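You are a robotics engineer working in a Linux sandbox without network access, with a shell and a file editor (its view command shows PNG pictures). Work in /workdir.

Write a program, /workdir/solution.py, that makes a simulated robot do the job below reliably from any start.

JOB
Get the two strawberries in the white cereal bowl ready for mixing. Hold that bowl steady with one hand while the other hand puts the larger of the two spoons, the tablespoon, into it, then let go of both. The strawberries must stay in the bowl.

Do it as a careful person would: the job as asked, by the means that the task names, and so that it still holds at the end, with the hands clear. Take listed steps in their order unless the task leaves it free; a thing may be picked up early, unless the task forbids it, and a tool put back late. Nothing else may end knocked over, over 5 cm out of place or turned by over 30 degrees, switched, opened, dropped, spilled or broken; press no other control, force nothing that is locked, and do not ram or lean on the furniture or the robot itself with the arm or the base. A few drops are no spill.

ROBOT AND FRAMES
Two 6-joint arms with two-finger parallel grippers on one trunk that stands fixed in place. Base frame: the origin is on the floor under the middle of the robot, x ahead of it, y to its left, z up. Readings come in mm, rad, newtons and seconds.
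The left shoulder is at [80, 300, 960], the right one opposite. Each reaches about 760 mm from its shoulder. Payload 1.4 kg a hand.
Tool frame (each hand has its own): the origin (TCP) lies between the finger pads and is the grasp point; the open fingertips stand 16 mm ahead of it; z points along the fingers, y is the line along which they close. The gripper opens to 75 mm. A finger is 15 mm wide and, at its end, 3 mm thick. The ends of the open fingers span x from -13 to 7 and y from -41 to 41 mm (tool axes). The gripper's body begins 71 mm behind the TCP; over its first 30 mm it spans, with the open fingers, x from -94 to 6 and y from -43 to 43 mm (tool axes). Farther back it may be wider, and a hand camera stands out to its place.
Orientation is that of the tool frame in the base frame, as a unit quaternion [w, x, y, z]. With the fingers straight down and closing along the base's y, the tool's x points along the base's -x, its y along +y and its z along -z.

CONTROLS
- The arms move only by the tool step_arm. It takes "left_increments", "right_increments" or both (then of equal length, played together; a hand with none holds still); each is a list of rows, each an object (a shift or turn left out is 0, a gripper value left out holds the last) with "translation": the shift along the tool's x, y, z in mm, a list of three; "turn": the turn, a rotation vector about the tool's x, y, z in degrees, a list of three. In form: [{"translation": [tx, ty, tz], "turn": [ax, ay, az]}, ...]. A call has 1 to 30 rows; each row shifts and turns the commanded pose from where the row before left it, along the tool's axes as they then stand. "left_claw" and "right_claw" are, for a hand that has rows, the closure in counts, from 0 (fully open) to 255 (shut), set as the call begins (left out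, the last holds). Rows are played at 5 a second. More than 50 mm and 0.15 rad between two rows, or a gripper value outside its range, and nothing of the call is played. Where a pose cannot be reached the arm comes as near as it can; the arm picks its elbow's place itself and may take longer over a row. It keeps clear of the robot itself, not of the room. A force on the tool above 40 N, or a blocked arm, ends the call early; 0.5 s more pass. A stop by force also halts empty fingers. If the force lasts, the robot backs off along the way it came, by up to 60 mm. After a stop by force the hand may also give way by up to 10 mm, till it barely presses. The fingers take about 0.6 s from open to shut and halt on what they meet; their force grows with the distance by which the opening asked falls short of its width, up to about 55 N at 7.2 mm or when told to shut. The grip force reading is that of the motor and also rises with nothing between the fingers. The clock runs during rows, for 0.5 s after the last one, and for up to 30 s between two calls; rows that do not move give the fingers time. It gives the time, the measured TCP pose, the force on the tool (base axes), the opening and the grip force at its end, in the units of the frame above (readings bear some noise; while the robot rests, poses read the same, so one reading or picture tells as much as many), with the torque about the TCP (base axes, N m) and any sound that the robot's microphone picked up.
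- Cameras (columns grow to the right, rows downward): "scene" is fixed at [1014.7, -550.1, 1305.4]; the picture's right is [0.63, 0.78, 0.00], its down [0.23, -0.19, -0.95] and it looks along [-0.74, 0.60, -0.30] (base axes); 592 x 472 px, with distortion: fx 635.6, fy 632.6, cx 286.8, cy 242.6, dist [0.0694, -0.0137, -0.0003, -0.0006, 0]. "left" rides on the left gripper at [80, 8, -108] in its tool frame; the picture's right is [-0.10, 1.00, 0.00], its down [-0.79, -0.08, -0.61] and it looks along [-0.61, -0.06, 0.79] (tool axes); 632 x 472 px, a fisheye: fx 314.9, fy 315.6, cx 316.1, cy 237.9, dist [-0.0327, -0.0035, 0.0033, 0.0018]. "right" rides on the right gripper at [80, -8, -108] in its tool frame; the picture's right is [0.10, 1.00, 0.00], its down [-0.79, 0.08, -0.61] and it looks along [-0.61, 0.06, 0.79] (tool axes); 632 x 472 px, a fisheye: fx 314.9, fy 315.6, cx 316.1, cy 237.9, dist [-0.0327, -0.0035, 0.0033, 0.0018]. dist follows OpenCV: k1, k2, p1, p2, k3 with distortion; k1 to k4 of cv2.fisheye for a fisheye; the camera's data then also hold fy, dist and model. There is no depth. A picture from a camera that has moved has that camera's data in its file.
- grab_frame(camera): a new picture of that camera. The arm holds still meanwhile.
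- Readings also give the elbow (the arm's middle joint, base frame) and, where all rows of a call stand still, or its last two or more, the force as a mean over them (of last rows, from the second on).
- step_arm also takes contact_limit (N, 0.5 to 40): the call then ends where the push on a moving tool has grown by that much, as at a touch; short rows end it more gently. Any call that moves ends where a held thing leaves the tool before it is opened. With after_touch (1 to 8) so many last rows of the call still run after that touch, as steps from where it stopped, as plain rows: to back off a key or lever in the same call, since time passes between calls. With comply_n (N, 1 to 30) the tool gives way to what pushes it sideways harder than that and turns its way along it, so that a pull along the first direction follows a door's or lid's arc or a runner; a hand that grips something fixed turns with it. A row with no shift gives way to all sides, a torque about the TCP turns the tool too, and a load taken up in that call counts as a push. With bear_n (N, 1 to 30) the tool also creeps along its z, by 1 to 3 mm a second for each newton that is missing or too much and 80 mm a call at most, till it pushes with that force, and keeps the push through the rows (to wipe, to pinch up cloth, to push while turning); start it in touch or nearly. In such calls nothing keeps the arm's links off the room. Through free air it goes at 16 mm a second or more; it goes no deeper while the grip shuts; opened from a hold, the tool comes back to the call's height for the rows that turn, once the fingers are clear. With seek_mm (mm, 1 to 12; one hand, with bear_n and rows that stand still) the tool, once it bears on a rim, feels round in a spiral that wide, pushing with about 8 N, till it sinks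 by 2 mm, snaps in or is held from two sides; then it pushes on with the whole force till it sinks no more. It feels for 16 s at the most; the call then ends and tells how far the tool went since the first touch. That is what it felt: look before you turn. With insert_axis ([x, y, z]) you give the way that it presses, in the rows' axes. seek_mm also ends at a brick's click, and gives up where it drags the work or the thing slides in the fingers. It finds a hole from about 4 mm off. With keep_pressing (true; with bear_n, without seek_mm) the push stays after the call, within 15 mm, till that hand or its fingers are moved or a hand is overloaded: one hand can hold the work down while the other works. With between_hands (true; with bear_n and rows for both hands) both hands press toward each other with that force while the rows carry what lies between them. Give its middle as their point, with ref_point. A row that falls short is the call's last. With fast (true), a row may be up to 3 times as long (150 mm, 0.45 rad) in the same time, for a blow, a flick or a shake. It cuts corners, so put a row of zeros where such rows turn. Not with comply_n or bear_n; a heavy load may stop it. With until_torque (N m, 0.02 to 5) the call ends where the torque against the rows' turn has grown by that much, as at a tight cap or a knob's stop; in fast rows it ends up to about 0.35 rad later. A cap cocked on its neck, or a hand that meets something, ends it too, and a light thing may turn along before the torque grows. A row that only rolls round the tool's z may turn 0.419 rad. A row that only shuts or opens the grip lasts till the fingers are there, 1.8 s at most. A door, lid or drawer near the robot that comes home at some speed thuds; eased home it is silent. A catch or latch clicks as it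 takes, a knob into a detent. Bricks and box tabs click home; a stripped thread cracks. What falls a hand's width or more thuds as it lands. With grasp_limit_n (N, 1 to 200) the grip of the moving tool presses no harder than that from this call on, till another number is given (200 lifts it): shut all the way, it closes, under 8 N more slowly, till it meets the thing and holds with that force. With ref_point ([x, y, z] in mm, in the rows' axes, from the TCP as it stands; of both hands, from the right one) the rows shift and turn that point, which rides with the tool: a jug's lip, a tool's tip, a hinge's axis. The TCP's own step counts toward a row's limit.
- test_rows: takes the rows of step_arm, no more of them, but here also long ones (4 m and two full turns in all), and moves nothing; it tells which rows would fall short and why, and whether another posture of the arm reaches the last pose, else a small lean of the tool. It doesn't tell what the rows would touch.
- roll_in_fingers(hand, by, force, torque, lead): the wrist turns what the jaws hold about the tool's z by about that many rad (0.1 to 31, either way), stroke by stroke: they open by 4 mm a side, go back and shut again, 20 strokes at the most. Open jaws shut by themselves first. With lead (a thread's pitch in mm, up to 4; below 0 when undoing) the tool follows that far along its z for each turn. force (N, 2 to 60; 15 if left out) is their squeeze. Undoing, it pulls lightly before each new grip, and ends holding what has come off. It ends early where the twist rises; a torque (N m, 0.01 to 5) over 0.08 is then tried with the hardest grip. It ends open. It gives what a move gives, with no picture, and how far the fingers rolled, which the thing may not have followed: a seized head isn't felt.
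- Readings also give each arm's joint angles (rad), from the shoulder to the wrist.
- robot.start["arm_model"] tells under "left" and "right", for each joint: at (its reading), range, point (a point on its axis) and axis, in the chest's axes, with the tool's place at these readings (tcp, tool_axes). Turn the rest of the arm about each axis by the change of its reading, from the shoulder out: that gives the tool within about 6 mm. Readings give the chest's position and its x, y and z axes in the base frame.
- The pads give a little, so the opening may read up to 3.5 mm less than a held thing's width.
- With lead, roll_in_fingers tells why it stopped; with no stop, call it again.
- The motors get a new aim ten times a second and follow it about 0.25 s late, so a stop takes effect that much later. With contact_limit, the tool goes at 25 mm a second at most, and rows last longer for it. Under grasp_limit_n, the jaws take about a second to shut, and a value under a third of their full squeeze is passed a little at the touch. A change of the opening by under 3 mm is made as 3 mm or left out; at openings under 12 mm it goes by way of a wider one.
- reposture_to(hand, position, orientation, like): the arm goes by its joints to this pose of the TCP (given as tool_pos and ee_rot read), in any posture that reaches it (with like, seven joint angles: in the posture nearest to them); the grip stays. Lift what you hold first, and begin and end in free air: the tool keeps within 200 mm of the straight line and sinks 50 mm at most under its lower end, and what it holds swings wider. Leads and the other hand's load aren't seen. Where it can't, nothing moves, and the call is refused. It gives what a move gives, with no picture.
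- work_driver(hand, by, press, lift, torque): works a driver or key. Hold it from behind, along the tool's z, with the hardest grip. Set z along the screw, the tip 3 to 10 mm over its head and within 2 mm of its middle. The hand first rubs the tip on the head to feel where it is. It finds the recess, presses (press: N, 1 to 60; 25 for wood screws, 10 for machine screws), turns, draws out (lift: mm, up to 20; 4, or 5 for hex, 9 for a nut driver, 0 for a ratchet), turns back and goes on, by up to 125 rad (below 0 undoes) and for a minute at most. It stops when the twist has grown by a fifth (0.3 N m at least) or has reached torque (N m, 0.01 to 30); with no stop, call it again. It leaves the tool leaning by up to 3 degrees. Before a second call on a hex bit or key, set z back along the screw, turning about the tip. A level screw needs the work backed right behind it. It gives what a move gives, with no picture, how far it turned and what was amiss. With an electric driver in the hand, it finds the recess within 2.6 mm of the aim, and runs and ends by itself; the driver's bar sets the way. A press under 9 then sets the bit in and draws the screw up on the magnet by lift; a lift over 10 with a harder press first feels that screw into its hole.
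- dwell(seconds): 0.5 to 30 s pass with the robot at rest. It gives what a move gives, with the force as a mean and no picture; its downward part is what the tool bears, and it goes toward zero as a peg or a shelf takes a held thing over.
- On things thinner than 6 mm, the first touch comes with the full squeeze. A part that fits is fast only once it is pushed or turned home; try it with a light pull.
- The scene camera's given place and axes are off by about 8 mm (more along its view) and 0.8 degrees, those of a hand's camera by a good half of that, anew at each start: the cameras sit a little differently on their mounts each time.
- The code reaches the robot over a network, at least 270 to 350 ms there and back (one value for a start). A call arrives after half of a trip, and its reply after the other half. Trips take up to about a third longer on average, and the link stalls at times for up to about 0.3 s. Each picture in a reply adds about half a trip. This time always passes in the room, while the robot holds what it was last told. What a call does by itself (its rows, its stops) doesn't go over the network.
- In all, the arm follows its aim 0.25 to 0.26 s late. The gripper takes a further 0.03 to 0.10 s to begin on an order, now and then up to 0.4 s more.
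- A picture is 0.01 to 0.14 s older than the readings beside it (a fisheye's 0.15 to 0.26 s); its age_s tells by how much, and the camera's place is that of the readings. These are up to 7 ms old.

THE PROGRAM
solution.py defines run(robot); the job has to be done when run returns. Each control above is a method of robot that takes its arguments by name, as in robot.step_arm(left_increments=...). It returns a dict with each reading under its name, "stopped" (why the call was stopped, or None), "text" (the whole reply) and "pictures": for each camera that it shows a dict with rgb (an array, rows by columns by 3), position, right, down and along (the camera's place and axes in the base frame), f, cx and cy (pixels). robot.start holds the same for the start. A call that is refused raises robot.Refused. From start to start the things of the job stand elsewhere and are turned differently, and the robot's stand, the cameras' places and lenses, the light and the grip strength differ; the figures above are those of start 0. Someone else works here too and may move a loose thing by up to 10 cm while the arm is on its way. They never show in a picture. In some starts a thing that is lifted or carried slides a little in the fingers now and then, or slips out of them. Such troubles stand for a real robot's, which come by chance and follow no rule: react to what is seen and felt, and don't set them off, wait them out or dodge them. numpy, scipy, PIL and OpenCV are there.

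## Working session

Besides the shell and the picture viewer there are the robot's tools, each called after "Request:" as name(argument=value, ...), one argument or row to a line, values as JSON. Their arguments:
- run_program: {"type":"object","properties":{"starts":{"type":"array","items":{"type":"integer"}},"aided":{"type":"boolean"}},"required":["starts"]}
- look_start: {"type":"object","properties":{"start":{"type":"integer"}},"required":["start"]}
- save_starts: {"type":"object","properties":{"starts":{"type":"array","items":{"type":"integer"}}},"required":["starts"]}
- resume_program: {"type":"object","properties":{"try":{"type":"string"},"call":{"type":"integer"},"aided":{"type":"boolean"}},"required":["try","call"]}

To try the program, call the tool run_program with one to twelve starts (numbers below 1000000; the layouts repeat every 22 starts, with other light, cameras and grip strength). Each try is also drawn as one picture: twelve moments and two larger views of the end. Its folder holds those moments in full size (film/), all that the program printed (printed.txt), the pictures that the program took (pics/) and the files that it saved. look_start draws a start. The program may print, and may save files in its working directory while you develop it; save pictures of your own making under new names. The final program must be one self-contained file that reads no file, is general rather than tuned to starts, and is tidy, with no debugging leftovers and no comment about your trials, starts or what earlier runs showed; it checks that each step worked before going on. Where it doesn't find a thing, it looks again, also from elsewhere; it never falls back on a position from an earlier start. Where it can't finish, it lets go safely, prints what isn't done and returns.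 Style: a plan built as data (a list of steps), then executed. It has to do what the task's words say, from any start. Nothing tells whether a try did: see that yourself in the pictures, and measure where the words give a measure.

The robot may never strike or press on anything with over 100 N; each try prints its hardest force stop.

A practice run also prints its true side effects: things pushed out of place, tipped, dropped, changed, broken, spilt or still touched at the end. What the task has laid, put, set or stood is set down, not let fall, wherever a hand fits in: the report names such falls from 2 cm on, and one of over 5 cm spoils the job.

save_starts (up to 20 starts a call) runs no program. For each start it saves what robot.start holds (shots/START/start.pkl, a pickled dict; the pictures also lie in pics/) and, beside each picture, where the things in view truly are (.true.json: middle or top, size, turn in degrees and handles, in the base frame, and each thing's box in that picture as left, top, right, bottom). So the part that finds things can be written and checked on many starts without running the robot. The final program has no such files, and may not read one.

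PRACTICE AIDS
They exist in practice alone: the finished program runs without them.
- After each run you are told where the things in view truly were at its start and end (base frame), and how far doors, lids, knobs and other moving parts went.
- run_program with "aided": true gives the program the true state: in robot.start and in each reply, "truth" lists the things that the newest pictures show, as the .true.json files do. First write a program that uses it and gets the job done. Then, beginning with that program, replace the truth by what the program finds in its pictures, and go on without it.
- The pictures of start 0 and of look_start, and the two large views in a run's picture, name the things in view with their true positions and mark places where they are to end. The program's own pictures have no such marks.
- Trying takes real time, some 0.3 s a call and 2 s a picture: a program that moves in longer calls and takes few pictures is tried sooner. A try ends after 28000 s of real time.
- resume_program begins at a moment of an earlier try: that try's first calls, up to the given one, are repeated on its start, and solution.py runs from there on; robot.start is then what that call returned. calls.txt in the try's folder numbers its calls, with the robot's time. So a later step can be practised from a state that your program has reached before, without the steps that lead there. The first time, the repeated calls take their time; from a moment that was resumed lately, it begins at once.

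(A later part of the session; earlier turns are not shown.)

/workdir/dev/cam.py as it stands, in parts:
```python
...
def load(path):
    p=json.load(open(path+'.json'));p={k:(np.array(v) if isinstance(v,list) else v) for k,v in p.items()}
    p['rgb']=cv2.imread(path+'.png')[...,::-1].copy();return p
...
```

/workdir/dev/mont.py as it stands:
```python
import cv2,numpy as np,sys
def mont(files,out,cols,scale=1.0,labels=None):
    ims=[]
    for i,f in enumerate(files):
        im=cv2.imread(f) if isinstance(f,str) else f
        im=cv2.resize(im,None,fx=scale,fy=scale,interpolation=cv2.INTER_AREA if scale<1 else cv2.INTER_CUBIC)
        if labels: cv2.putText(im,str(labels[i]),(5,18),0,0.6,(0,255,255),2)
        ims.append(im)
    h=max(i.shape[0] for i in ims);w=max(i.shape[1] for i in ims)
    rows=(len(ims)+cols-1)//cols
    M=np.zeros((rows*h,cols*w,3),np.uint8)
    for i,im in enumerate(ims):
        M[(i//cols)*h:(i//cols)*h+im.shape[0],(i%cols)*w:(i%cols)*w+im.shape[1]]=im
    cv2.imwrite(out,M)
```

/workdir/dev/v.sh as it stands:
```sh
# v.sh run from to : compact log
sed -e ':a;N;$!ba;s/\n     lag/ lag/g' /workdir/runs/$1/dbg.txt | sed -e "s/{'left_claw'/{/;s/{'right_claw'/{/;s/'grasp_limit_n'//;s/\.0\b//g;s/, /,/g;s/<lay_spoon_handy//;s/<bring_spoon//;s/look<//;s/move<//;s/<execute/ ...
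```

Request:
run_program(
  starts=[212,213,217,200,216,211],
  aided=true,
)

```text
start 212: the program ran to its end; ended at 157 s after 77 calls; force stops 0; side effects: none; picture: runs/017_start212/film.png
truly, at the start (base frame, mm): tablespoon middle [488.0, 67.0, 910.0], turned 172.0 degrees; dessert bowl middle [500.0, -150.0, 934.0], turned -90.0 degrees; strawberry middle [482.0, -157.0, 921.0], turned -62.0 degrees; strawberry middle [516.0, -136.0, 921.0], turned -79.0 degrees; right island cupboard door middle [429.0, -229.0, 511.0], turned to 0.0 degrees (shut 0.0, open 108.0); left island cupboard door middle [429.0, 129.0, 511.0], turned to 0.0 degrees (shut 0.0, open 108.0); top cutlery unit drawer middle [628.0, 532.0, 780.0], slid to 0.0 (shut 0.0, open 475.0)
truly, at the end (base frame, mm): tablespoon middle [482.0, -115.0, 963.0], turned -57.0 degrees; dessert bowl middle [500.0, -150.0, 934.0], turned -90.0 degrees; strawberry middle [480.0, -157.0, 921.0], turned -66.0 degrees; strawberry middle [515.0, -136.0, 921.0], turned -79.0 degrees; strawberry slice middle [772.0, -86.0, 964.0], turned -121.0 degrees; strawberry slice middle [804.0, -41.0, 959.0], turned -82.0 degrees; glass bowl middle [807.0, -46.0, 943.0], turned -90.0 degrees; cutting board middle [800.0, -50.0, 909.0], turned -90.0 degrees; strawberry slice middle [807.0, -18.0, 956.0], turned 110.0 degrees; strawberry slice middle [822.0, -55.0, 960.0], turned 126.0 degrees; strawberry slice middle [835.0, -48.0, 970.0], turned -155.0 degrees; strawberry slice middle [837.0, -31.0, 955.0], turned 4.0 degrees; strawberry slice middle [844.0, -34.0, 960.0], turned 86.0 degrees; teaspoon middle [715.0, -450.0, 907.0], turned -15.0 degrees
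truly, parts that move: right island cupboard door turns from 0 (shut) to 108 (open) degrees: 0 at the start, 0 to 0 on the way, 0 at the end; left island cupboard door turns from 0 (shut) to 108 (open) degrees: 0 at the start, 0 to 0 on the way, 0 at the end; top cutlery unit drawer slides from 0 (shut) to 475 (open) mm: 0 at the start, 0 to 0 on the way, 0 at the end; top utensil unit drawer slides from 0 (shut) to 475 (open) mm: 0 at the start, 0 to 0 on the way, 0 at the end; clamshell lid turns from 0 (shut) to 180 (open) degrees: 180 at the start, 180 to 180 on the way, 180 at the end
Done: the tablespoon is in the bowl with the strawberries.

start 213: the program ran to its end; ended at 198 s after 104 calls; force stops 0; side effects: none; picture: runs/017_start213/film.png
truly, at the start (base frame, mm): tablespoon middle [420.0, 220.0, 910.0], turned 174.0 degrees; dessert bowl middle [500.0, -50.0, 934.0], turned -90.0 degrees; strawberry middle [482.0, -57.0, 921.0], turned -62.0 degrees; strawberry middle [516.0, -36.0, 921.0], turned -79.0 degrees; right island cupboard door middle [429.0, -129.0, 511.0], turned to 0.0 degrees (shut 0.0, open 108.0); top cutlery unit drawer middle [628.0, 632.0, 780.0], slid to 0.0 (shut 0.0, open 475.0); top utensil unit drawer middle [628.0, -532.0, 780.0], slid to 0.0 (shut 0.0, open 475.0)
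truly, at the end (base frame, mm): tablespoon middle [482.0, -6.0, 956.0], turned -61.0 degrees; dessert bowl middle [504.0, -51.0, 934.0], turned -95.0 degrees; strawberry middle [488.0, -65.0, 921.0], turned -77.0 degrees; strawberry middle [521.0, -43.0, 920.0], turned -84.0 degrees; strawberry slice middle [772.0, 14.0, 964.0], turned -121.0 degrees; strawberry slice middle [804.0, 59.0, 959.0], turned -82.0 degrees; glass bowl middle [807.0, 54.0, 943.0], turned -90.0 degrees; cutting board middle [800.0, 50.0, 909.0], turned -90.0 degrees; strawberry slice middle [822.0, 45.0, 960.0], turned 126.0 degrees; strawberry slice middle [807.0, 82.0, 956.0], turned 110.0 degrees; teaspoon middle [715.0, -350.0, 907.0], turned -15.0 degrees; strawberry slice middle [835.0, 52.0, 970.0], turned -155.0 degrees; strawberry slice middle [837.0, 69.0, 955.0], turned 4.0 degrees; strawberry slice middle [844.0, 66.0, 960.0], turned 86.0 degrees
truly, parts that move: right island cupboard door turns from 0 (shut) to 108 (open) degrees: 0 at the start, 0 to 0 on the way, 0 at the end; top cutlery unit drawer slides from 0 (shut) to 475 (open) mm: 0 at the start, 0 to 0 on the way, 0 at the end; top utensil unit drawer slides from 0 (shut) to 475 (open) mm: 0 at the start, 0 to 0 on the way, 0 at the end; clamshell lid turns from 0 (shut) to 180 (open) degrees: 180 at the start, 180 to 180 on the way, 180 at the end
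Could not lay the tablespoon handy: the left arm stopped in row 6 (left hand): the held thing left the tool; the commanded pose is now the measured one.
Could not lay the tablespoon handy: the left arm stopped in row 21 (left hand): the held thing left the tool; the commanded pose is now the measured one.
Done: the tablespoon is in the bowl with the strawberries.

start 217: the program ran to its end; ended at 249 s after 126 calls; force stops 0; side effects: none; picture: runs/017_start217/film.png
truly, at the start (base frame, mm): tablespoon middle [550.0, 121.0, 910.0], turned 101.0 degrees; dessert bowl middle [600.0, -200.0, 934.0], turned -90.0 degrees; strawberry middle [582.0, -207.0, 921.0], turned -62.0 degrees; strawberry middle [616.0, -186.0, 921.0], turned -79.0 degrees; top cutlery unit drawer middle [728.0, 482.0, 780.0], slid to 0.0 (shut 0.0, open 475.0); right island cupboard door middle [529.0, -279.0, 511.0], turned to 0.0 degrees (shut 0.0, open 108.0)
truly, at the end (base frame, mm): tablespoon middle [575.0, -168.0, 955.0], turned -46.0 degrees; dessert bowl middle [603.0, -199.0, 934.0], turned -93.0 degrees; strawberry middle [588.0, -214.0, 921.0], turned -83.0 degrees; strawberry middle [618.0, -185.0, 921.0], turned -82.0 degrees; glass bowl middle [907.0, -96.0, 943.0], turned -90.0 degrees; cutting board middle [900.0, -100.0, 909.0], turned -90.0 degrees; strawberry slice middle [907.0, -68.0, 956.0], turned 110.0 degrees; strawberry slice middle [935.0, -98.0, 970.0], turned -155.0 degrees; teaspoon middle [815.0, -500.0, 907.0], turned -15.0 degrees
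truly, parts that move: top cutlery unit drawer slides from 0 (shut) to 475 (open) mm: 0 at the start, 0 to 0 on the way, 0 at the end; right island cupboard door turns from 0 (shut) to 108 (open) degrees: 0 at the start, 0 to 0 on the way, 0 at the end; clamshell lid turns from 0 (shut) to 180 (open) degrees: 180 at the start, 180 to 180 on the way, 180 at the end; left island cupboard door turns from 0 (shut) to 108 (open) degrees: 0 at the start, 0 to 0 on the way, 0 at the end; second cutlery unit drawer slides from 0 (shut) to 475 (open) mm: 0 at the start, 0 to 0 on the way, 0 at the end
Could not bring the tablespoon over the bowl: the tablespoon is no longer where it lay.
Done: the tablespoon is in the bowl with the strawberries.

start 200: the program ran to its end; ended at 154 s after 77 calls; force stops 0; side effects: none; picture: runs/017_start200/film.png
truly, at the start (base frame, mm): tablespoon middle [468.0, 227.0, 910.0], turned -129.0 degrees; dessert bowl middle [500.0, -100.0, 934.0], turned -90.0 degrees; strawberry middle [482.0, -107.0, 921.0], turned -62.0 degrees; strawberry middle [516.0, -86.0, 921.0], turned -79.0 degrees; right island cupboard door middle [429.0, -179.0, 511.0], turned to 0.0 degrees (shut 0.0, open 108.0); left island cupboard door middle [429.0, 179.0, 511.0], turned to 0.0 degrees (shut 0.0, open 108.0)
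truly, at the end (base frame, mm): tablespoon middle [471.0, -53.0, 956.0], turned -54.0 degrees; dessert bowl middle [502.0, -98.0, 934.0], turned -92.0 degrees; strawberry middle [486.0, -113.0, 921.0], turned -61.0 degrees; strawberry middle [517.0, -85.0, 921.0], turned -79.0 degrees; strawberry slice middle [772.0, -36.0, 964.0], turned -121.0 degrees; strawberry slice middle [777.0, 23.0, 956.0], turned 157.0 degrees; strawberry slice middle [804.0, 9.0, 959.0], turned -82.0 degrees; glass bowl middle [807.0, 4.0, 943.0], turned -90.0 degrees; cutting board middle [800.0, 0.0, 909.0], turned -90.0 degrees; strawberry slice middle [822.0, -5.0, 960.0], turned 126.0 degrees; strawberry slice middle [807.0, 32.0, 956.0], turned 110.0 degrees; strawberry slice middle [835.0, 2.0, 970.0], turned -155.0 degrees; strawberry slice middle [837.0, 19.0, 955.0], turned 4.0 degrees; teaspoon middle [715.0, -400.0, 907.0], turned -15.0 degrees; strawberry slice middle [844.0, 16.0, 960.0], turned 86.0 degrees
truly, parts that move: right island cupboard door turns from 0 (shut) to 108 (open) degrees: 0 at the start, 0 to 0 on the way, 0 at the end; left island cupboard door turns from 0 (shut) to 108 (open) degrees: 0 at the start, 0 to 0 on the way, 0 at the end; top cutlery unit drawer slides from 0 (shut) to 475 (open) mm: 0 at the start, 0 to 0 on the way, 0 at the end; top utensil unit drawer slides from 0 (shut) to 475 (open) mm: 0 at the start, 0 to 0 on the way, 0 at the end; clamshell lid turns from 0 (shut) to 180 (open) degrees: 180 at the start, 180 to 180 on the way, 180 at the end
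Done: the tablespoon is in the bowl with the strawberries.

start 216: the program ran to its end; ended at 160 s after 79 calls; force stops 0; side effects: none; picture: runs/017_start216/film.png
truly, at the start (base frame, mm): tablespoon middle [456.0, 232.0, 910.0], turned -152.0 degrees; dessert bowl middle [500.0, -100.0, 934.0], turned -90.0 degrees; strawberry middle [482.0, -107.0, 921.0], turned -62.0 degrees; top cutlery unit drawer middle [628.0, 582.0, 780.0], slid to 0.0 (shut 0.0, open 475.0); right island cupboard door middle [429.0, -179.0, 511.0], turned to 0.0 degrees (shut 0.0, open 108.0)
truly, at the end (base frame, mm): tablespoon middle [480.0, -61.0, 954.0], turned -55.0 degrees; dessert bowl middle [501.0, -98.0, 934.0], turned -90.0 degrees; strawberry middle [486.0, -113.0, 921.0], turned -73.0 degrees; strawberry middle [516.0, -84.0, 921.0], turned -76.0 degrees; strawberry slice middle [772.0, -36.0, 964.0], turned -121.0 degrees; strawberry slice middle [766.0, 7.0, 958.0], turned 0.0 degrees; strawberry slice middle [804.0, 9.0, 959.0], turned -82.0 degrees; glass bowl middle [807.0, 4.0, 943.0], turned -90.0 degrees; cutting board middle [800.0, 0.0, 909.0], turned -90.0 degrees; strawberry slice middle [822.0, -5.0, 960.0], turned 126.0 degrees; strawberry slice middle [807.0, 32.0, 956.0], turned 110.0 degrees; strawberry slice middle [835.0, 2.0, 970.0], turned -155.0 degrees; strawberry slice middle [837.0, 19.0, 955.0], turned 4.0 degrees; teaspoon middle [715.0, -400.0, 907.0], turned -15.0 degrees; strawberry slice middle [844.0, 16.0, 960.0], turned 86.0 degrees
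truly, parts that move: top cutlery unit drawer slides from 0 (shut) to 475 (open) mm: 0 at the start, 0 to 0 on the way, 0 at the end; right island cupboard door turns from 0 (shut) to 108 (open) degrees: 0 at the start, 0 to 0 on the way, 0 at the end; top utensil unit drawer slides from 0 (shut) to 475 (open) mm: 0 at the start, 0 to 0 on the way, 0 at the end; clamshell lid turns from 0 (shut) to 180 (open) degrees: 180 at the start, 180 to 180 on the way, 180 at the end; left island cupboard door turns from 0 (shut) to 108 (open) degrees: 0 at the start, 0 to 0 on the way, 0 at the end
Done: the tablespoon is in the bowl with the strawberries.

start 211: the program ran to its end; ended at 153 s after 79 calls; force stops 0; side effects: none; picture: runs/017_start211/film.png
truly, at the start (base frame, mm): tablespoon middle [482.0, 137.0, 910.0], turned 54.0 degrees; dessert bowl middle [500.0, -50.0, 934.0], turned -90.0 degrees; strawberry middle [482.0, -57.0, 921.0], turned -62.0 degrees; left island cupboard door middle [429.0, 229.0, 511.0], turned to 0.0 degrees (shut 0.0, open 108.0); right island cupboard door middle [429.0, -129.0, 511.0], turned to 0.0 degrees (shut 0.0, open 108.0); top utensil unit drawer middle [628.0, -532.0, 780.0], slid to 0.0 (shut 0.0, open 475.0); teaspoon middle [715.0, -350.0, 907.0], turned -15.0 degrees
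truly, at the end (base frame, mm): tablespoon middle [482.0, -9.0, 955.0], turned -61.0 degrees; dessert bowl middle [501.0, -52.0, 934.0], turned -92.0 degrees; strawberry middle [488.0, -72.0, 921.0], turned -69.0 degrees; strawberry middle [516.0, -38.0, 921.0], turned -79.0 degrees; strawberry slice middle [772.0, 14.0, 964.0], turned -121.0 degrees; strawberry slice middle [804.0, 59.0, 959.0], turned -82.0 degrees; glass bowl middle [807.0, 54.0, 943.0], turned -90.0 degrees; cutting board middle [800.0, 50.0, 909.0], turned -90.0 degrees; strawberry slice middle [822.0, 45.0, 960.0], turned 126.0 degrees; strawberry slice middle [807.0, 82.0, 956.0], turned 110.0 degrees; teaspoon middle [715.0, -350.0, 907.0], turned -15.0 degrees; strawberry slice middle [835.0, 52.0, 970.0], turned -155.0 degrees; strawberry slice middle [837.0, 69.0, 955.0], turned 4.0 degrees; strawberry slice middle [844.0, 66.0, 960.0], turned 86.0 degrees
truly, parts that move: left island cupboard door turns from 0 (shut) to 108 (open) degrees: 0 at the start, 0 to 0 on the way, 0 at the end; right island cupboard door turns from 0 (shut) to 108 (open) degrees: 0 at the start, 0 to 0 on the way, 0 at the end; top utensil unit drawer slides from 0 (shut) to 475 (open) mm: 0 at the start, 0 to 0 on the way, 0 at the end; top cutlery unit drawer slides from 0 (shut) to 475 (open) mm: 0 at the start, 0 to 0 on the way, 0 at the end; clamshell lid turns from 0 (shut) to 180 (open) degrees: 180 at the start, 180 to 180 on the way, 180 at the end
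Done: the tablespoon is in the bowl with the strawberries.
```

```bash
cd /workdir/dev && python sumry.py 017
```

```text
200 L2 S0.51 shift (-52,-15,0,180) 50 -177.43 0 s0.51T s0.44T w15.4 t4 S0.44 way (45,-57,20) s0.49T s0.56F w12.6 t2 r0.58 r0.6 ck0.5/335.95 in0.45 DONE END rel (-31,45) z956 t18 bowl moved (2,2) y-92.0
211 L13 S0.49 shift (-52,0,-5,0) -10 -64.99 0 s0.51T s0.61T w14.0 t3 S0.51 way (42,-62,20) s0.51T s0.66F w12.7 t4 r0.68 r0.69 ck0.4/219.73 in0.52 DONE END rel (-19,43) z955 t19 bowl moved (1,-2) y-92.0
212 L14 S0.4 shift (-52,-35,0,180) -90 97.9 0 s0.54T s0.35T w1.4 t86 S0.49 way (45,-62,14) s0.37T s0.32F w13.7 t166 r0.64 r0.66 ck0.56/288.95 in0.41 DONE END rel (-18,35) z963 t155 bowl moved (0,0) y-90.0
213 L15 S0.45 shift (-52,-5,5,180) 50 -123.97 0 s0.49T s0.45T w14.7 t3 ! the held thing left the too S0.51 S0.48 shift (-52,-5,5,180) 50 -1288 0 s0.49T s0.51T w14.7 t4 ! the held thing left the too S0.38 way (42,-62,20) s0.44T s0.61F w13.0 t4 r0.64 r0.63 ck0.5/247.51 in0.53 DONE END rel (-22,45) z956 t18 bowl moved (4,-1) y-95.0
216 L18 S0.44 shift (-52,-15,0,180) 50 -1592 0 s0.37T s0.35T w15.5 t1 S0.46 way (45,-57,20) s0.42T s0.47F w13.0 t4 r0.59 r0.63 ck0.55/411.22 in0.44 DONE END rel (-21,37) z954 t19 bowl moved (1,2) y-90.0
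217 L19 S0.43 shift (-38,-30,0,0) 80 -18.55 0 s0.6T s0.63T w12.6 t2 S0.51 shift (-52,10,-5,0) -10 -89.68 0.3 s0.46T s0.47T w13.3 t2 S0.56 way (72,-47,20) s-0.0T ! the tablespoon is no longer S0.39 S0.54 way (72,-47,20) s0.48T s0.53F w15.9 t3 r0.52 r0.54 ck0.57/479.13 in0.43 DONE END rel (-28,31) z955 t18 bowl moved (3,1) y-93.0
```

```bash
cd /workdir/dev && bash v.sh 017_start212 | grep -v "lies\|LEANT" | grep -m1 -A17 "^shift" | cut -c1-150; python - <<'E'
import pickle,cv2
from mont import mont
ims=[];lab=[]
for r,n in (('017',212),('016',199)):
    L=pickle.load(open(f'../runs/{r}_start{n}/log.pkl','rb'))
    k=[i for i,x in enumerate(L) if x[0].startswith('look<take_spoon')][0]
    for i in (k-1,k,k+2): ims.append(cv2.convertScaleAbs(L[i][2]['pictures']['left']['rgb'][:330,140:500,::-1].copy(),alpha=1.3));lab.append(f'{n}:{i}')
mont(ims,'m0.png',6,0.7,lab)
E
```

```text
shift (-52,-35,0,180) -90 97.9 0
  c13 t31 l n9 [551.2,57.4,961.1] F [7.5,-4.6,1.6] w 74.9   travel  lag [2.24,2.99,-7.45] 1.01
  c14 pic 5 left sight_spoon | spoon [488,67,910] y172 t4 |  bowl [500,-150,934] y-90 t0
sight_spoon [5.87,-4.47,0] -0.18 z 0.25 0 0.54 True
  c15 t34 l n3 [544.6,61.7,937] F [6.9,-3.5,1.4] w 40  {: 119} take_spoon  lag [0.84,2.06,-7.55] 1.08
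  c16 pic 6 left sight_spoon | spoon [488,67,910] y172 t4 |  bowl [500,-150,934] y-90 t0
sight_spoon [-5.96,2.26,0] -0.23 z -10.41 0.2 0.35 True
  c17 t36 l n2 [550,57.9,944.5] F [-4.7,2.9,-1.9] w 28.1  {: 160} steer  lag [1.5,3.38,4.4] 0.53
  c18 t38 l n7 [551.1,56.5,917.9] F [-0.4,-0.3,2.1] w 28.1   steer  lag [3.26,3.31,8.76] 0.85
  c19 t40 l n3 [551.1,56.2,917.5] F [2.3,-1.7,6] w 28.1   feel_down  lag [3.26,3.01,13.36] 0.83
touch [-2.02,-0.11,0.25] [1.76,-0.37,0.95]
  c20 t41 l n3 [551.1,56.4,917.8] F [-5.7,4.2,-1] w 28.1   ease_up  lag [3.26,3.21,6.66] 0.87
  c21 t42 l n2 [549.6,56.1,918.4] F [0.4,0.4,-0.6] w 28.1   ease_up  lag [1.76,2.91,4.26] 0.56
  c22 t44 l n2 [549.8,56.7,919.7] F [-9.7,5.4,-3] w 28.1   ease_up  lag [1.96,3.51,2.56] 0.47
  c23 t46 l n8 [551,54.4,922.7] F [-3.7,0.9,-0.4] w 1.4  {: 255,: 200} fingers  lag [3.16,1.21,5.56] 0.95
  c24 pic 7 left take_spoon | spoon [498,76,929] y159 t86 |  bowl [500,-150,934] y-90 t0
sag 0.6 lift 17 31
  c25 t48 l n3 [549.5,56.5,933.7] F [-2.3,0.8,0] w 1.4   carry  lag [0.54,2.09,-0.44] 0.28
```

View /workdir/dev/m0.png

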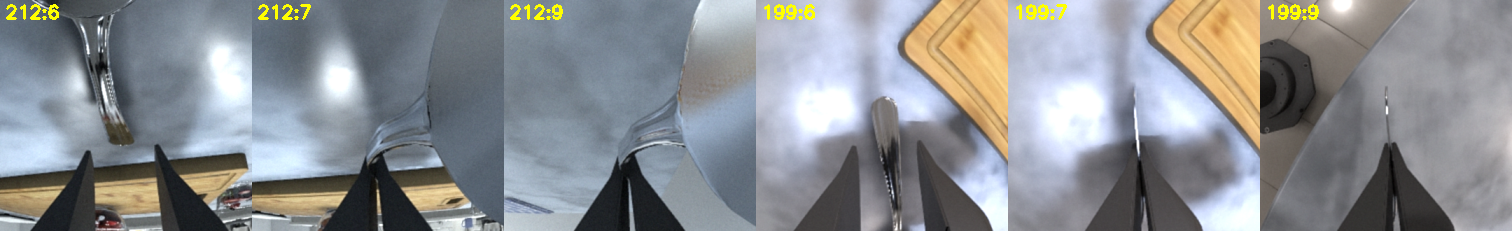

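```bash
cd /workdir/dev && cat build.sh && wc -l main.py && sed -n 1,330p main.py
```

```text
cd /workdir/dev
if [ "$1" = final ]; then grep -v '# DEBUG' main.py > ../solution.py; else cat main.py debug.py > ../solution.py; fi
python -c "import ast;ast.parse(open('/workdir/solution.py').read())"
977 main.py
"""Hold the white bowl by its rim with the right hand while the left hand lays the tablespoon in it.

Poses are 4 x 4 matrices in the base frame; lengths are in mm and angles in degrees unless said otherwise.
"""
import itertools

import cv2
import numpy as np
from scipy.spatial.transform import Rotation

COUNTER = 900.0                     # height of the worktop
RIM_RADIUS, RIM_HEIGHT = 73.0, 68.0
WALL_LEAN = 13.0                    # of the bowl's wall just under the rim, from upright
BOWL_OUTSIDE = np.array([(75, 67), (73.5, 58), (71, 48), (67, 37), (61.5, 27), (54, 18), (45, 10)])  # radius, height

# The tablespoon as it lies: distance from its middle toward the head, half width, height of its edge.
SPOON = np.array([(-97.5, 0, 2), (-95, 6.5, 2.3), (-90, 9.5, 3), (-80, 9.4, 5.3), (-60, 7.9, 10.3),
                  (-40, 6.2, 15.3), (-25, 5, 19), (-10, 3.9, 20), (5, 3.5, 20.3), (15, 3.9, 19.5),
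                  (25, 4.9, 15), (30, 6.8, 12), (35, 13.2, 11.5), (45, 20, 11.5), (60, 22, 11.8),
                  (75, 19.3, 12.3), (87, 13.6, 13), (95, 6, 14), (97, 0, 14)])
HANDLE, REST = -52.0, -27.0         # where along it the fingers take it, and where it rests on the rim

# One open finger's outline as the hand's camera sees it, in the tool frame.
FINGER = np.array([(-34, 37.5, -25), (-4.5, 37.5, 16), (5.2, 37.5, 16), (5.2, 40.6, 16),
                   (7, 42.3, -4), (7, 47.5, -22), (7, 55.7, -40)])
# The hand behind its fingertips, as balls in the tool frame: x, y, z, radius.
HAND_BALLS = np.array([(x, y, -85, 18) for x in (-80, -45, -8) for y in (-38, 0, 38)]
                      + [(-10, -28, -48, 16), (-10, 28, -48, 16), (90, 0, -122, 24), (45, 0, -132, 10),
                         (-44, 0, -130, 45), (-75, 0, -170, 55)], float)
DOWN = np.diag([-1.0, 1, -1, 1])    # fingers down, closing along y
SAFE_HEIGHT = COUNTER + 110         # the TCP travels no lower
ATTEMPTS = 8


class Trouble(Exception):
    """A step did not work out."""


# ---------------------------------------------------------------- geometry

def shift(x=0.0, y=0.0, z=0.0):
    pose = np.eye(4)
    pose[:3, 3] = x, y, z
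    return pose


def turn(axis, degrees):
    c, s = np.cos(np.radians(degrees)), np.sin(np.radians(degrees))
    i, j = {"x": (1, 2), "y": (2, 0), "z": (0, 1)}[axis]
    pose = np.eye(4)
    pose[i, i], pose[i, j], pose[j, i], pose[j, j] = c, -s, s, c
    return pose


def apply(pose, points):
    return np.asarray(points, float) @ pose[:3, :3].T + pose[:3, 3]


def rotation_between(a, b):
    return Rotation.from_matrix(a[:3, :3].T @ b[:3, :3]).as_rotvec()


def heading_of(pose):
    return np.degrees(np.arctan2(pose[1, 0], pose[0, 0]))


def wrap(degrees):
    return (degrees + 180) % 360 - 180


def apart(a, b):
    """The distance between two poses, seen from above."""
    return np.linalg.norm(a[:2, 3] - b[:2, 3])


def on_counter(x, y, heading=0.0):
    return shift(x, y, COUNTER) @ turn("z", heading)


def spoon_point(along):
    return np.array([along, 0, np.interp(along, SPOON[:, 0], SPOON[:, 2])])


def flattened(spoon, along=0.0):
    """A fitted pose of the spoon laid flat on the counter, with the point at `along` kept in place."""
    return on_counter(*apply(spoon, spoon_point(along))[:2], heading_of(spoon)) @ shift(-along)


def spoon_grip(along, lean, side=0.0, flip=0.0, lift=0.0):
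    """The tool astride the spoon, in its frame: leaning along it and across it, the tips `lift` over the counter."""
    height = lift + 16 * np.cos(np.radians(lean)) + 6 * abs(np.sin(np.radians(lean)))
    aside = np.tan(np.radians(side)) * (spoon_point(along)[2] - height)
    return shift(along, aside, height) @ turn("x", side) @ turn("y", -lean) @ turn("z", flip) @ DOWN


def rim_grip(bearing, lean, flip):
    """The tool in the bowl's frame, astride the rim."""
    return (turn("z", bearing) @ shift(RIM_RADIUS, 0, RIM_HEIGHT) @ turn("y", WALL_LEAN) @ turn("x", lean)
            @ turn("z", 90 + flip) @ DOWN)


def laid(heading, pitch, along=REST):
    """The spoon in the bowl's frame, head down inside and its handle on the rim."""
    return (turn("z", heading) @ shift(-RIM_RADIUS, 0, RIM_HEIGHT) @ turn("y", pitch)
            @ shift(*-spoon_point(along)) @ shift(z=5))


def glide(start, goal, spin=None):
    """Poses that lead from one level pose to another, turning by `spin` (the short way if None)."""
    spin = wrap(heading_of(goal) - heading_of(start)) if spin is None else spin
    way = goal[:3, 3] - start[:3, 3]
    count = int(max(np.linalg.norm(way) / 16, abs(spin) / 6)) + 1
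    return [shift(*(part * way)) @ start @ turn("z", part * spin) for part in np.arange(1, count + 1) / count]


def resample(curve, count):
    run = np.r_[0, np.cumsum(np.linalg.norm(np.diff(curve, axis=0), axis=1))]
    return np.stack([np.interp(np.linspace(0, run[-1], count), run, column) for column in curve.T], 1)


def circle(radius, height, count):
    angle = np.linspace(0, 2 * np.pi, count)
    return np.stack([radius * np.cos(angle), radius * np.sin(angle), np.full(count, height)], 1)


def varied(pose, offsets):
    """Copies of a pose, each shifted and turned in its own axes by a row of six offsets."""
    change = np.tile(np.eye(4), (len(offsets), 1, 1))
    change[:, :3, 3] = offsets[:, :3]
    change[:, :3, :3] = Rotation.from_rotvec(offsets[:, 3:], degrees=True).as_matrix()
    return pose @ change


def around(place, span, headings=(0,)):
    """Poses on the counter, in a grid within `span` of a place."""
    offsets = np.zeros((4 * span[0] * span[1] // 25, 6))
    offsets[:, :2] = np.mgrid[-span[0]:span[0]:5, -span[1]:span[1]:5].reshape(2, -1).T
    grid = varied(on_counter(*place[:2, 3]), offsets)
    return np.concatenate([grid @ turn("z", heading) for heading in headings])


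# ---------------------------------------------------------------- seeing

def slope_of(layer, blur):
    layer = cv2.GaussianBlur(layer, (0, 0), blur)
    return cv2.Sobel(layer, -1, 1, 0) + 1j * cv2.Sobel(layer, -1, 0, 1)


class Picture:
    """A camera picture, reduced to a field of sharp edges with their directions."""

    def __init__(self, data, offset=(0, 0, 0)):
        self.data, self.eye = data, np.add(data["position"], offset, dtype=float)
        self.axes = np.array([data["right"], data["down"], data["along"]], float)
        self.light = np.log(np.asarray(data["rgb"], np.float32) + 12)
        self.clear, self.fields = np.ones(self.light.shape[:2], np.uint8), {}
        if data["model"] == "fisheye":
            rows, columns = np.indices(self.clear.shape)
            self.clear[np.hypot(columns - data["cx"], rows - data["cy"]) > 1.03 * data["f"]] = 0
        fine, coarse = slope_of(self.light.mean(2), 0.8), slope_of(self.light.mean(2), 2.5)
        self.energy, self.lie = np.maximum((fine * np.conj(fine - coarse)).real, 0), -np.exp(2j * np.angle(fine))
        self.grain = 8 * np.percentile(self.energy[self.clear > 0], 35)
        red, green, blue = cv2.split(cv2.GaussianBlur(self.light, (0, 0), 1.2))
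        self.warm, self.red = np.clip(4 * (red - blue) - 1.2, 0, 1), (red - green > 0.5).astype(np.uint8)

    def project(self, points):
        """Pixels of points given in the base frame."""
        x, y, z = np.moveaxis((points - self.eye.astype(points.dtype)) @ self.axes.T.astype(points.dtype), -1, 0)
        k = [float(value) for value in self.data["dist"]]
        if self.data["model"] == "fisheye":
            across = np.hypot(x, y) + 1e-6
            angle = np.arctan2(across, z)
            a2 = np.minimum(angle * angle, 1.7)
            gain = angle * (1 + a2 * (k[0] + a2 * (k[1] + a2 * (k[2] + a2 * k[3])))) / across
        else:
            z = np.maximum(z, 1)
            r2 = np.minimum((x * x + y * y) / (z * z), 1)
            gain = (1 + r2 * (k[0] + r2 * (k[1] + r2 * k[4]))) / z
        return np.stack([self.data["cx"] + self.data["f"] * gain * x,
                         self.data["cy"] + self.data["fy"] * gain * y], -1)

    def region(self, points, hull=True):
        """The pixels within the hull of some points in the room, or within a closed line through them."""
        pixels = np.clip(self.project(points), -9999, 9999).astype(np.int32)
        return cv2.fillPoly(np.zeros_like(self.clear), [cv2.convexHull(pixels) if hull else pixels], 1)

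    def shows(self, points):
        """The share of these points that are in view."""
        return cv2.remap(self.clear, self.project(points)[None].astype(np.float32), None, cv2.INTER_NEAREST).mean()

    def hide(self, region, margin=3):
        """Leave a region out of account."""
        disc = cv2.getStructuringElement(cv2.MORPH_ELLIPSE, (2 * margin + 1,) * 2)
        self.clear, self.fields = self.clear * (1 - cv2.dilate(region, disc)), {}

    def hide_hand(self, hand, margin):
        finger = np.vstack([FINGER, (7, 68, -58), (7, 37.5, -75), (-60, 37.5, -65)]) + (0, hand.width / 2 - 37.5, 0)
        body = np.array([(x, y, z) for x, z in ((-94, -68), (6, -68), (6, -130)) for y in (-55, 0, 55)])
        for part in (finger, finger * (1, -1, 1), body):
            self.hide(self.region(apply(hand.pose, part)), margin)

    def hide_bowl(self, bowl):
        self.hide(self.region(apply(bowl, np.vstack([circle(*ring, 40) for ring in (*BOWL_OUTSIDE, (32, 0))]))), 5)

    def hide_coloured(self, margin):
        self.hide(cv2.morphologyEx((self.warm > 0.3).astype(np.uint8), cv2.MORPH_OPEN, np.ones((5, 5))), margin)

    def hide_floor(self, edge):
        corners = np.array([(edge, -700), (edge, 700), (edge + 500, 700), (edge + 500, -700), (edge, -700)])
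        self.hide(1 - self.region(resample(np.c_[corners, np.full(5, COUNTER)], 381), hull=False))

    def field(self, floor, blur):
        """Per pixel: the edge's direction as a doubled angle, any edge or warm colour, and whether it shows."""
        blur = max(0.5, round(2 * blur) / 2)
        if (floor, blur) not in self.fields:
            strength = self.energy / (self.energy + self.grain + floor)
            layers = np.dstack([strength * self.lie.real, strength * self.lie.imag,
                                np.maximum(strength, self.warm), self.clear]) * self.clear[..., None]
            self.fields[floor, blur] = cv2.GaussianBlur(layers.astype(np.float32), (0, 0), blur)
        return self.fields[floor, blur]

    def blur_for(self, place, mm):
        """The blur in pixels that so many mm make at this place."""
        return mm * self.data["f"] / np.linalg.norm(place - self.eye)

    def trace(self, poses, curve, field):
        """For each pose, as means over a curve: the edge along it and any edge there; less if little shows."""
        poses = poses.astype(np.float32)
        pixels = self.project(curve.astype(np.float32) @ poses[:, :3, :3].transpose(0, 2, 1) + poses[:, None, :3, 3])
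        found = cv2.remap(field, (pixels[:, 1:] + pixels[:, :-1]) / 2, None, cv2.INTER_LINEAR)
        du, dv = np.moveaxis(np.diff(pixels, axis=1), -1, 0)
        along = (found[..., 0] * (du * du - dv * dv) + found[..., 1] * 2 * du * dv) / (du * du + dv * dv + 1e-3)
        seen = 0.6 * found[..., 3].mean(1) + 0.4
        return along.mean(1) / seen, found[..., 2].mean(1) / seen


def spoon_curves(count):
    """Left and right: the edges of the handle and of the head, a line within the head and one round it all."""
    ground = np.vstack([(-112, 0, 2), (-108, 14, 2), SPOON[2:-2] + (0, 15, 0), (108, 15, 14), (113, 0, 14)])
    parts = [SPOON[:11], SPOON[11:], SPOON[11:-1] * (1, 0.45, 0.8), ground]
    return [resample(part, count) * (1, side, 1) for part in parts for side in (1, -1)]


SPOON_CURVES = {True: spoon_curves(10), False: spoon_curves(33)}


def spoon_match(picture, poses, blur, coarse=False):
    """High where handle and head are outlined on both sides, the head glints, and the ground around is plain."""
    field = picture.field(0.15, blur)
    along, busy = np.array([picture.trace(poses, curve, field) for curve in SPOON_CURVES[coarse]]).transpose(1, 0, 2)
    edges = 0.65 * along[:4] + 0.35 * busy[:4]
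    return (edges.mean(0) + edges.min(0)) / 2 + 0.3 * busy[4:6].min(0) - 0.8 * busy[6:].mean(0)


def handle_match(picture, poses, blur):
    """High where the handle is outlined: for views that do not show the head."""
    outline, field = resample(SPOON[:8], 33), picture.field(0.1, blur)
    return sum(picture.trace(poses, outline * (1, side, 1), field)[0] for side in (1, -1)) / 2


def bowl_match(picture, poses, blur, coarse=False):
    """High where the rim is outlined and the wall under it is plain."""
    count, field = 41 if coarse else 121, picture.field(0.005, blur)
    rim = picture.trace(poses, circle(RIM_RADIUS + 0.5, RIM_HEIGHT - 1, count), field)[0]
    return rim - 0.7 * picture.trace(poses, circle(RIM_RADIUS - 10, RIM_HEIGHT - 16, count // 2), field)[1]


def profile_match(picture, poses, blur):
    """High where the rim and both flanks of a bowl seen from the side are outlined."""
    (x, y, z), (radius, height) = apply(np.linalg.inv(poses[0]), picture.eye), resample(BOWL_OUTSIDE, 25).T
    grazing = np.arccos(np.clip((radius - np.gradient(radius, height) * (height - z)) / np.hypot(x, y), -1, 1))
    curves = [np.stack([radius * np.cos(angle), radius * np.sin(angle), height], 1)
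              for angle in (np.arctan2(y, x) + grazing, np.arctan2(y, x) - grazing)]
    curves.append(circle(RIM_RADIUS + 0.5, RIM_HEIGHT - 1, 121))
    return np.mean([picture.trace(poses, curve, picture.field(0.005, blur))[0] for curve in curves], axis=0)


def finger_match(picture, poses, blur):
    """High where both open fingers are outlined."""
    outline, field = resample(FINGER, 81), picture.field(0.3, blur)
    return sum(picture.trace(poses, outline * (1, side, 1), field)[0] for side in (1, -1)) / 2


def refine(match, picture, pose, spread, seed=0):
    """The best (pose, score) near a pose, by a shrinking random search that would rather not stray far."""
    random, spread = np.random.default_rng(seed), np.array(spread, float)
    mean, scatter = np.zeros(6), np.diag(spread)
    for mm in (3.0, 2.5, 2.0, 2.0, 1.5, 1.5, 1.0, 1.0, 0.8, 0.8, 0.6, 0.6):
        offsets = mean + random.standard_normal((150 * np.count_nonzero(spread), len(scatter))) @ scatter
        scores = match(picture, varied(pose, offsets), picture.blur_for(pose[:3, 3], mm))
        best = offsets[np.argsort(0.005 * ((offsets / (spread + 1e-9)) ** 2).sum(1) - scores)[:30]]
        scatter = np.vstack([(best - mean) / np.sqrt(len(best)), np.diag(spread) * 0.03])
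        mean = best.mean(0)
    pose = varied(pose, mean[None])
    return pose[0], float(match(picture, pose, picture.blur_for(pose[0, :3, 3], 0.6))[0])


def fit(match, picture, pose, spread):
    """The best of several searches near a pose."""
    return max((refine(match, picture, pose, spread, seed) for seed in range(3)), key=lambda item: item[1])


def fit_spoon(match, picture, pose, spread):
    """As fit, for a spoon that may also be upside down; the pose is that of an upright one in its place."""
    upright = fit(match, picture, pose, spread)
    overturn = shift(z=21) @ turn("y", 2.7) @ turn("x", 180)
    overturned, score = fit(match, picture, pose @ overturn, spread)
    dbg("   lies", upright[1], score)  # DEBUG
    return (overturned @ np.linalg.inv(overturn), score) if score > upright[1] + 0.04 else upright


def search(match, picture, poses, spread, unlike=25):
    """The best (pose, score) near the most promising of many poses, of which no two are alike."""
    blur = picture.blur_for(poses[:, :3, 3].mean(0), 3)
    parts = np.array_split(poses, len(poses) // 4000 + 1)
    scores, found = np.concatenate([match(picture, part, blur, True) for part in parts]), []
    for _ in range(4):
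        best = poses[scores.argmax()]
        found.append(refine(match, picture, best, spread))
        near = np.linalg.norm(poses[:, :3, 3] - best[:3, 3], axis=1) < unlike
        scores[near & (poses[:, :3, 0] @ best[:3, 0] > 0.9)] = -9
    return max(found, key=lambda item: item[1])


def find_edge(picture, behind):
    """The x of the counter's front edge, or None: the first long line across, coming from x = `behind`."""
    xs, ys = np.arange(behind, behind - 300, -2.0), np.arange(-500, 500, 3.0)
    pixels = picture.project(np.stack(np.meshgrid(xs, ys, [COUNTER], indexing="ij"), -1)[:, :, 0]).astype(np.float32)
    colour = cv2.blur(cv2.remap(cv2.GaussianBlur(picture.light, (0, 0), 0.8), pixels, None, cv2.INTER_LINEAR), (15, 1))
    seen = cv2.erode(cv2.remap(picture.clear, pixels, None, cv2.INTER_NEAREST), np.ones((11, 15)))[2:-2] > 0
```

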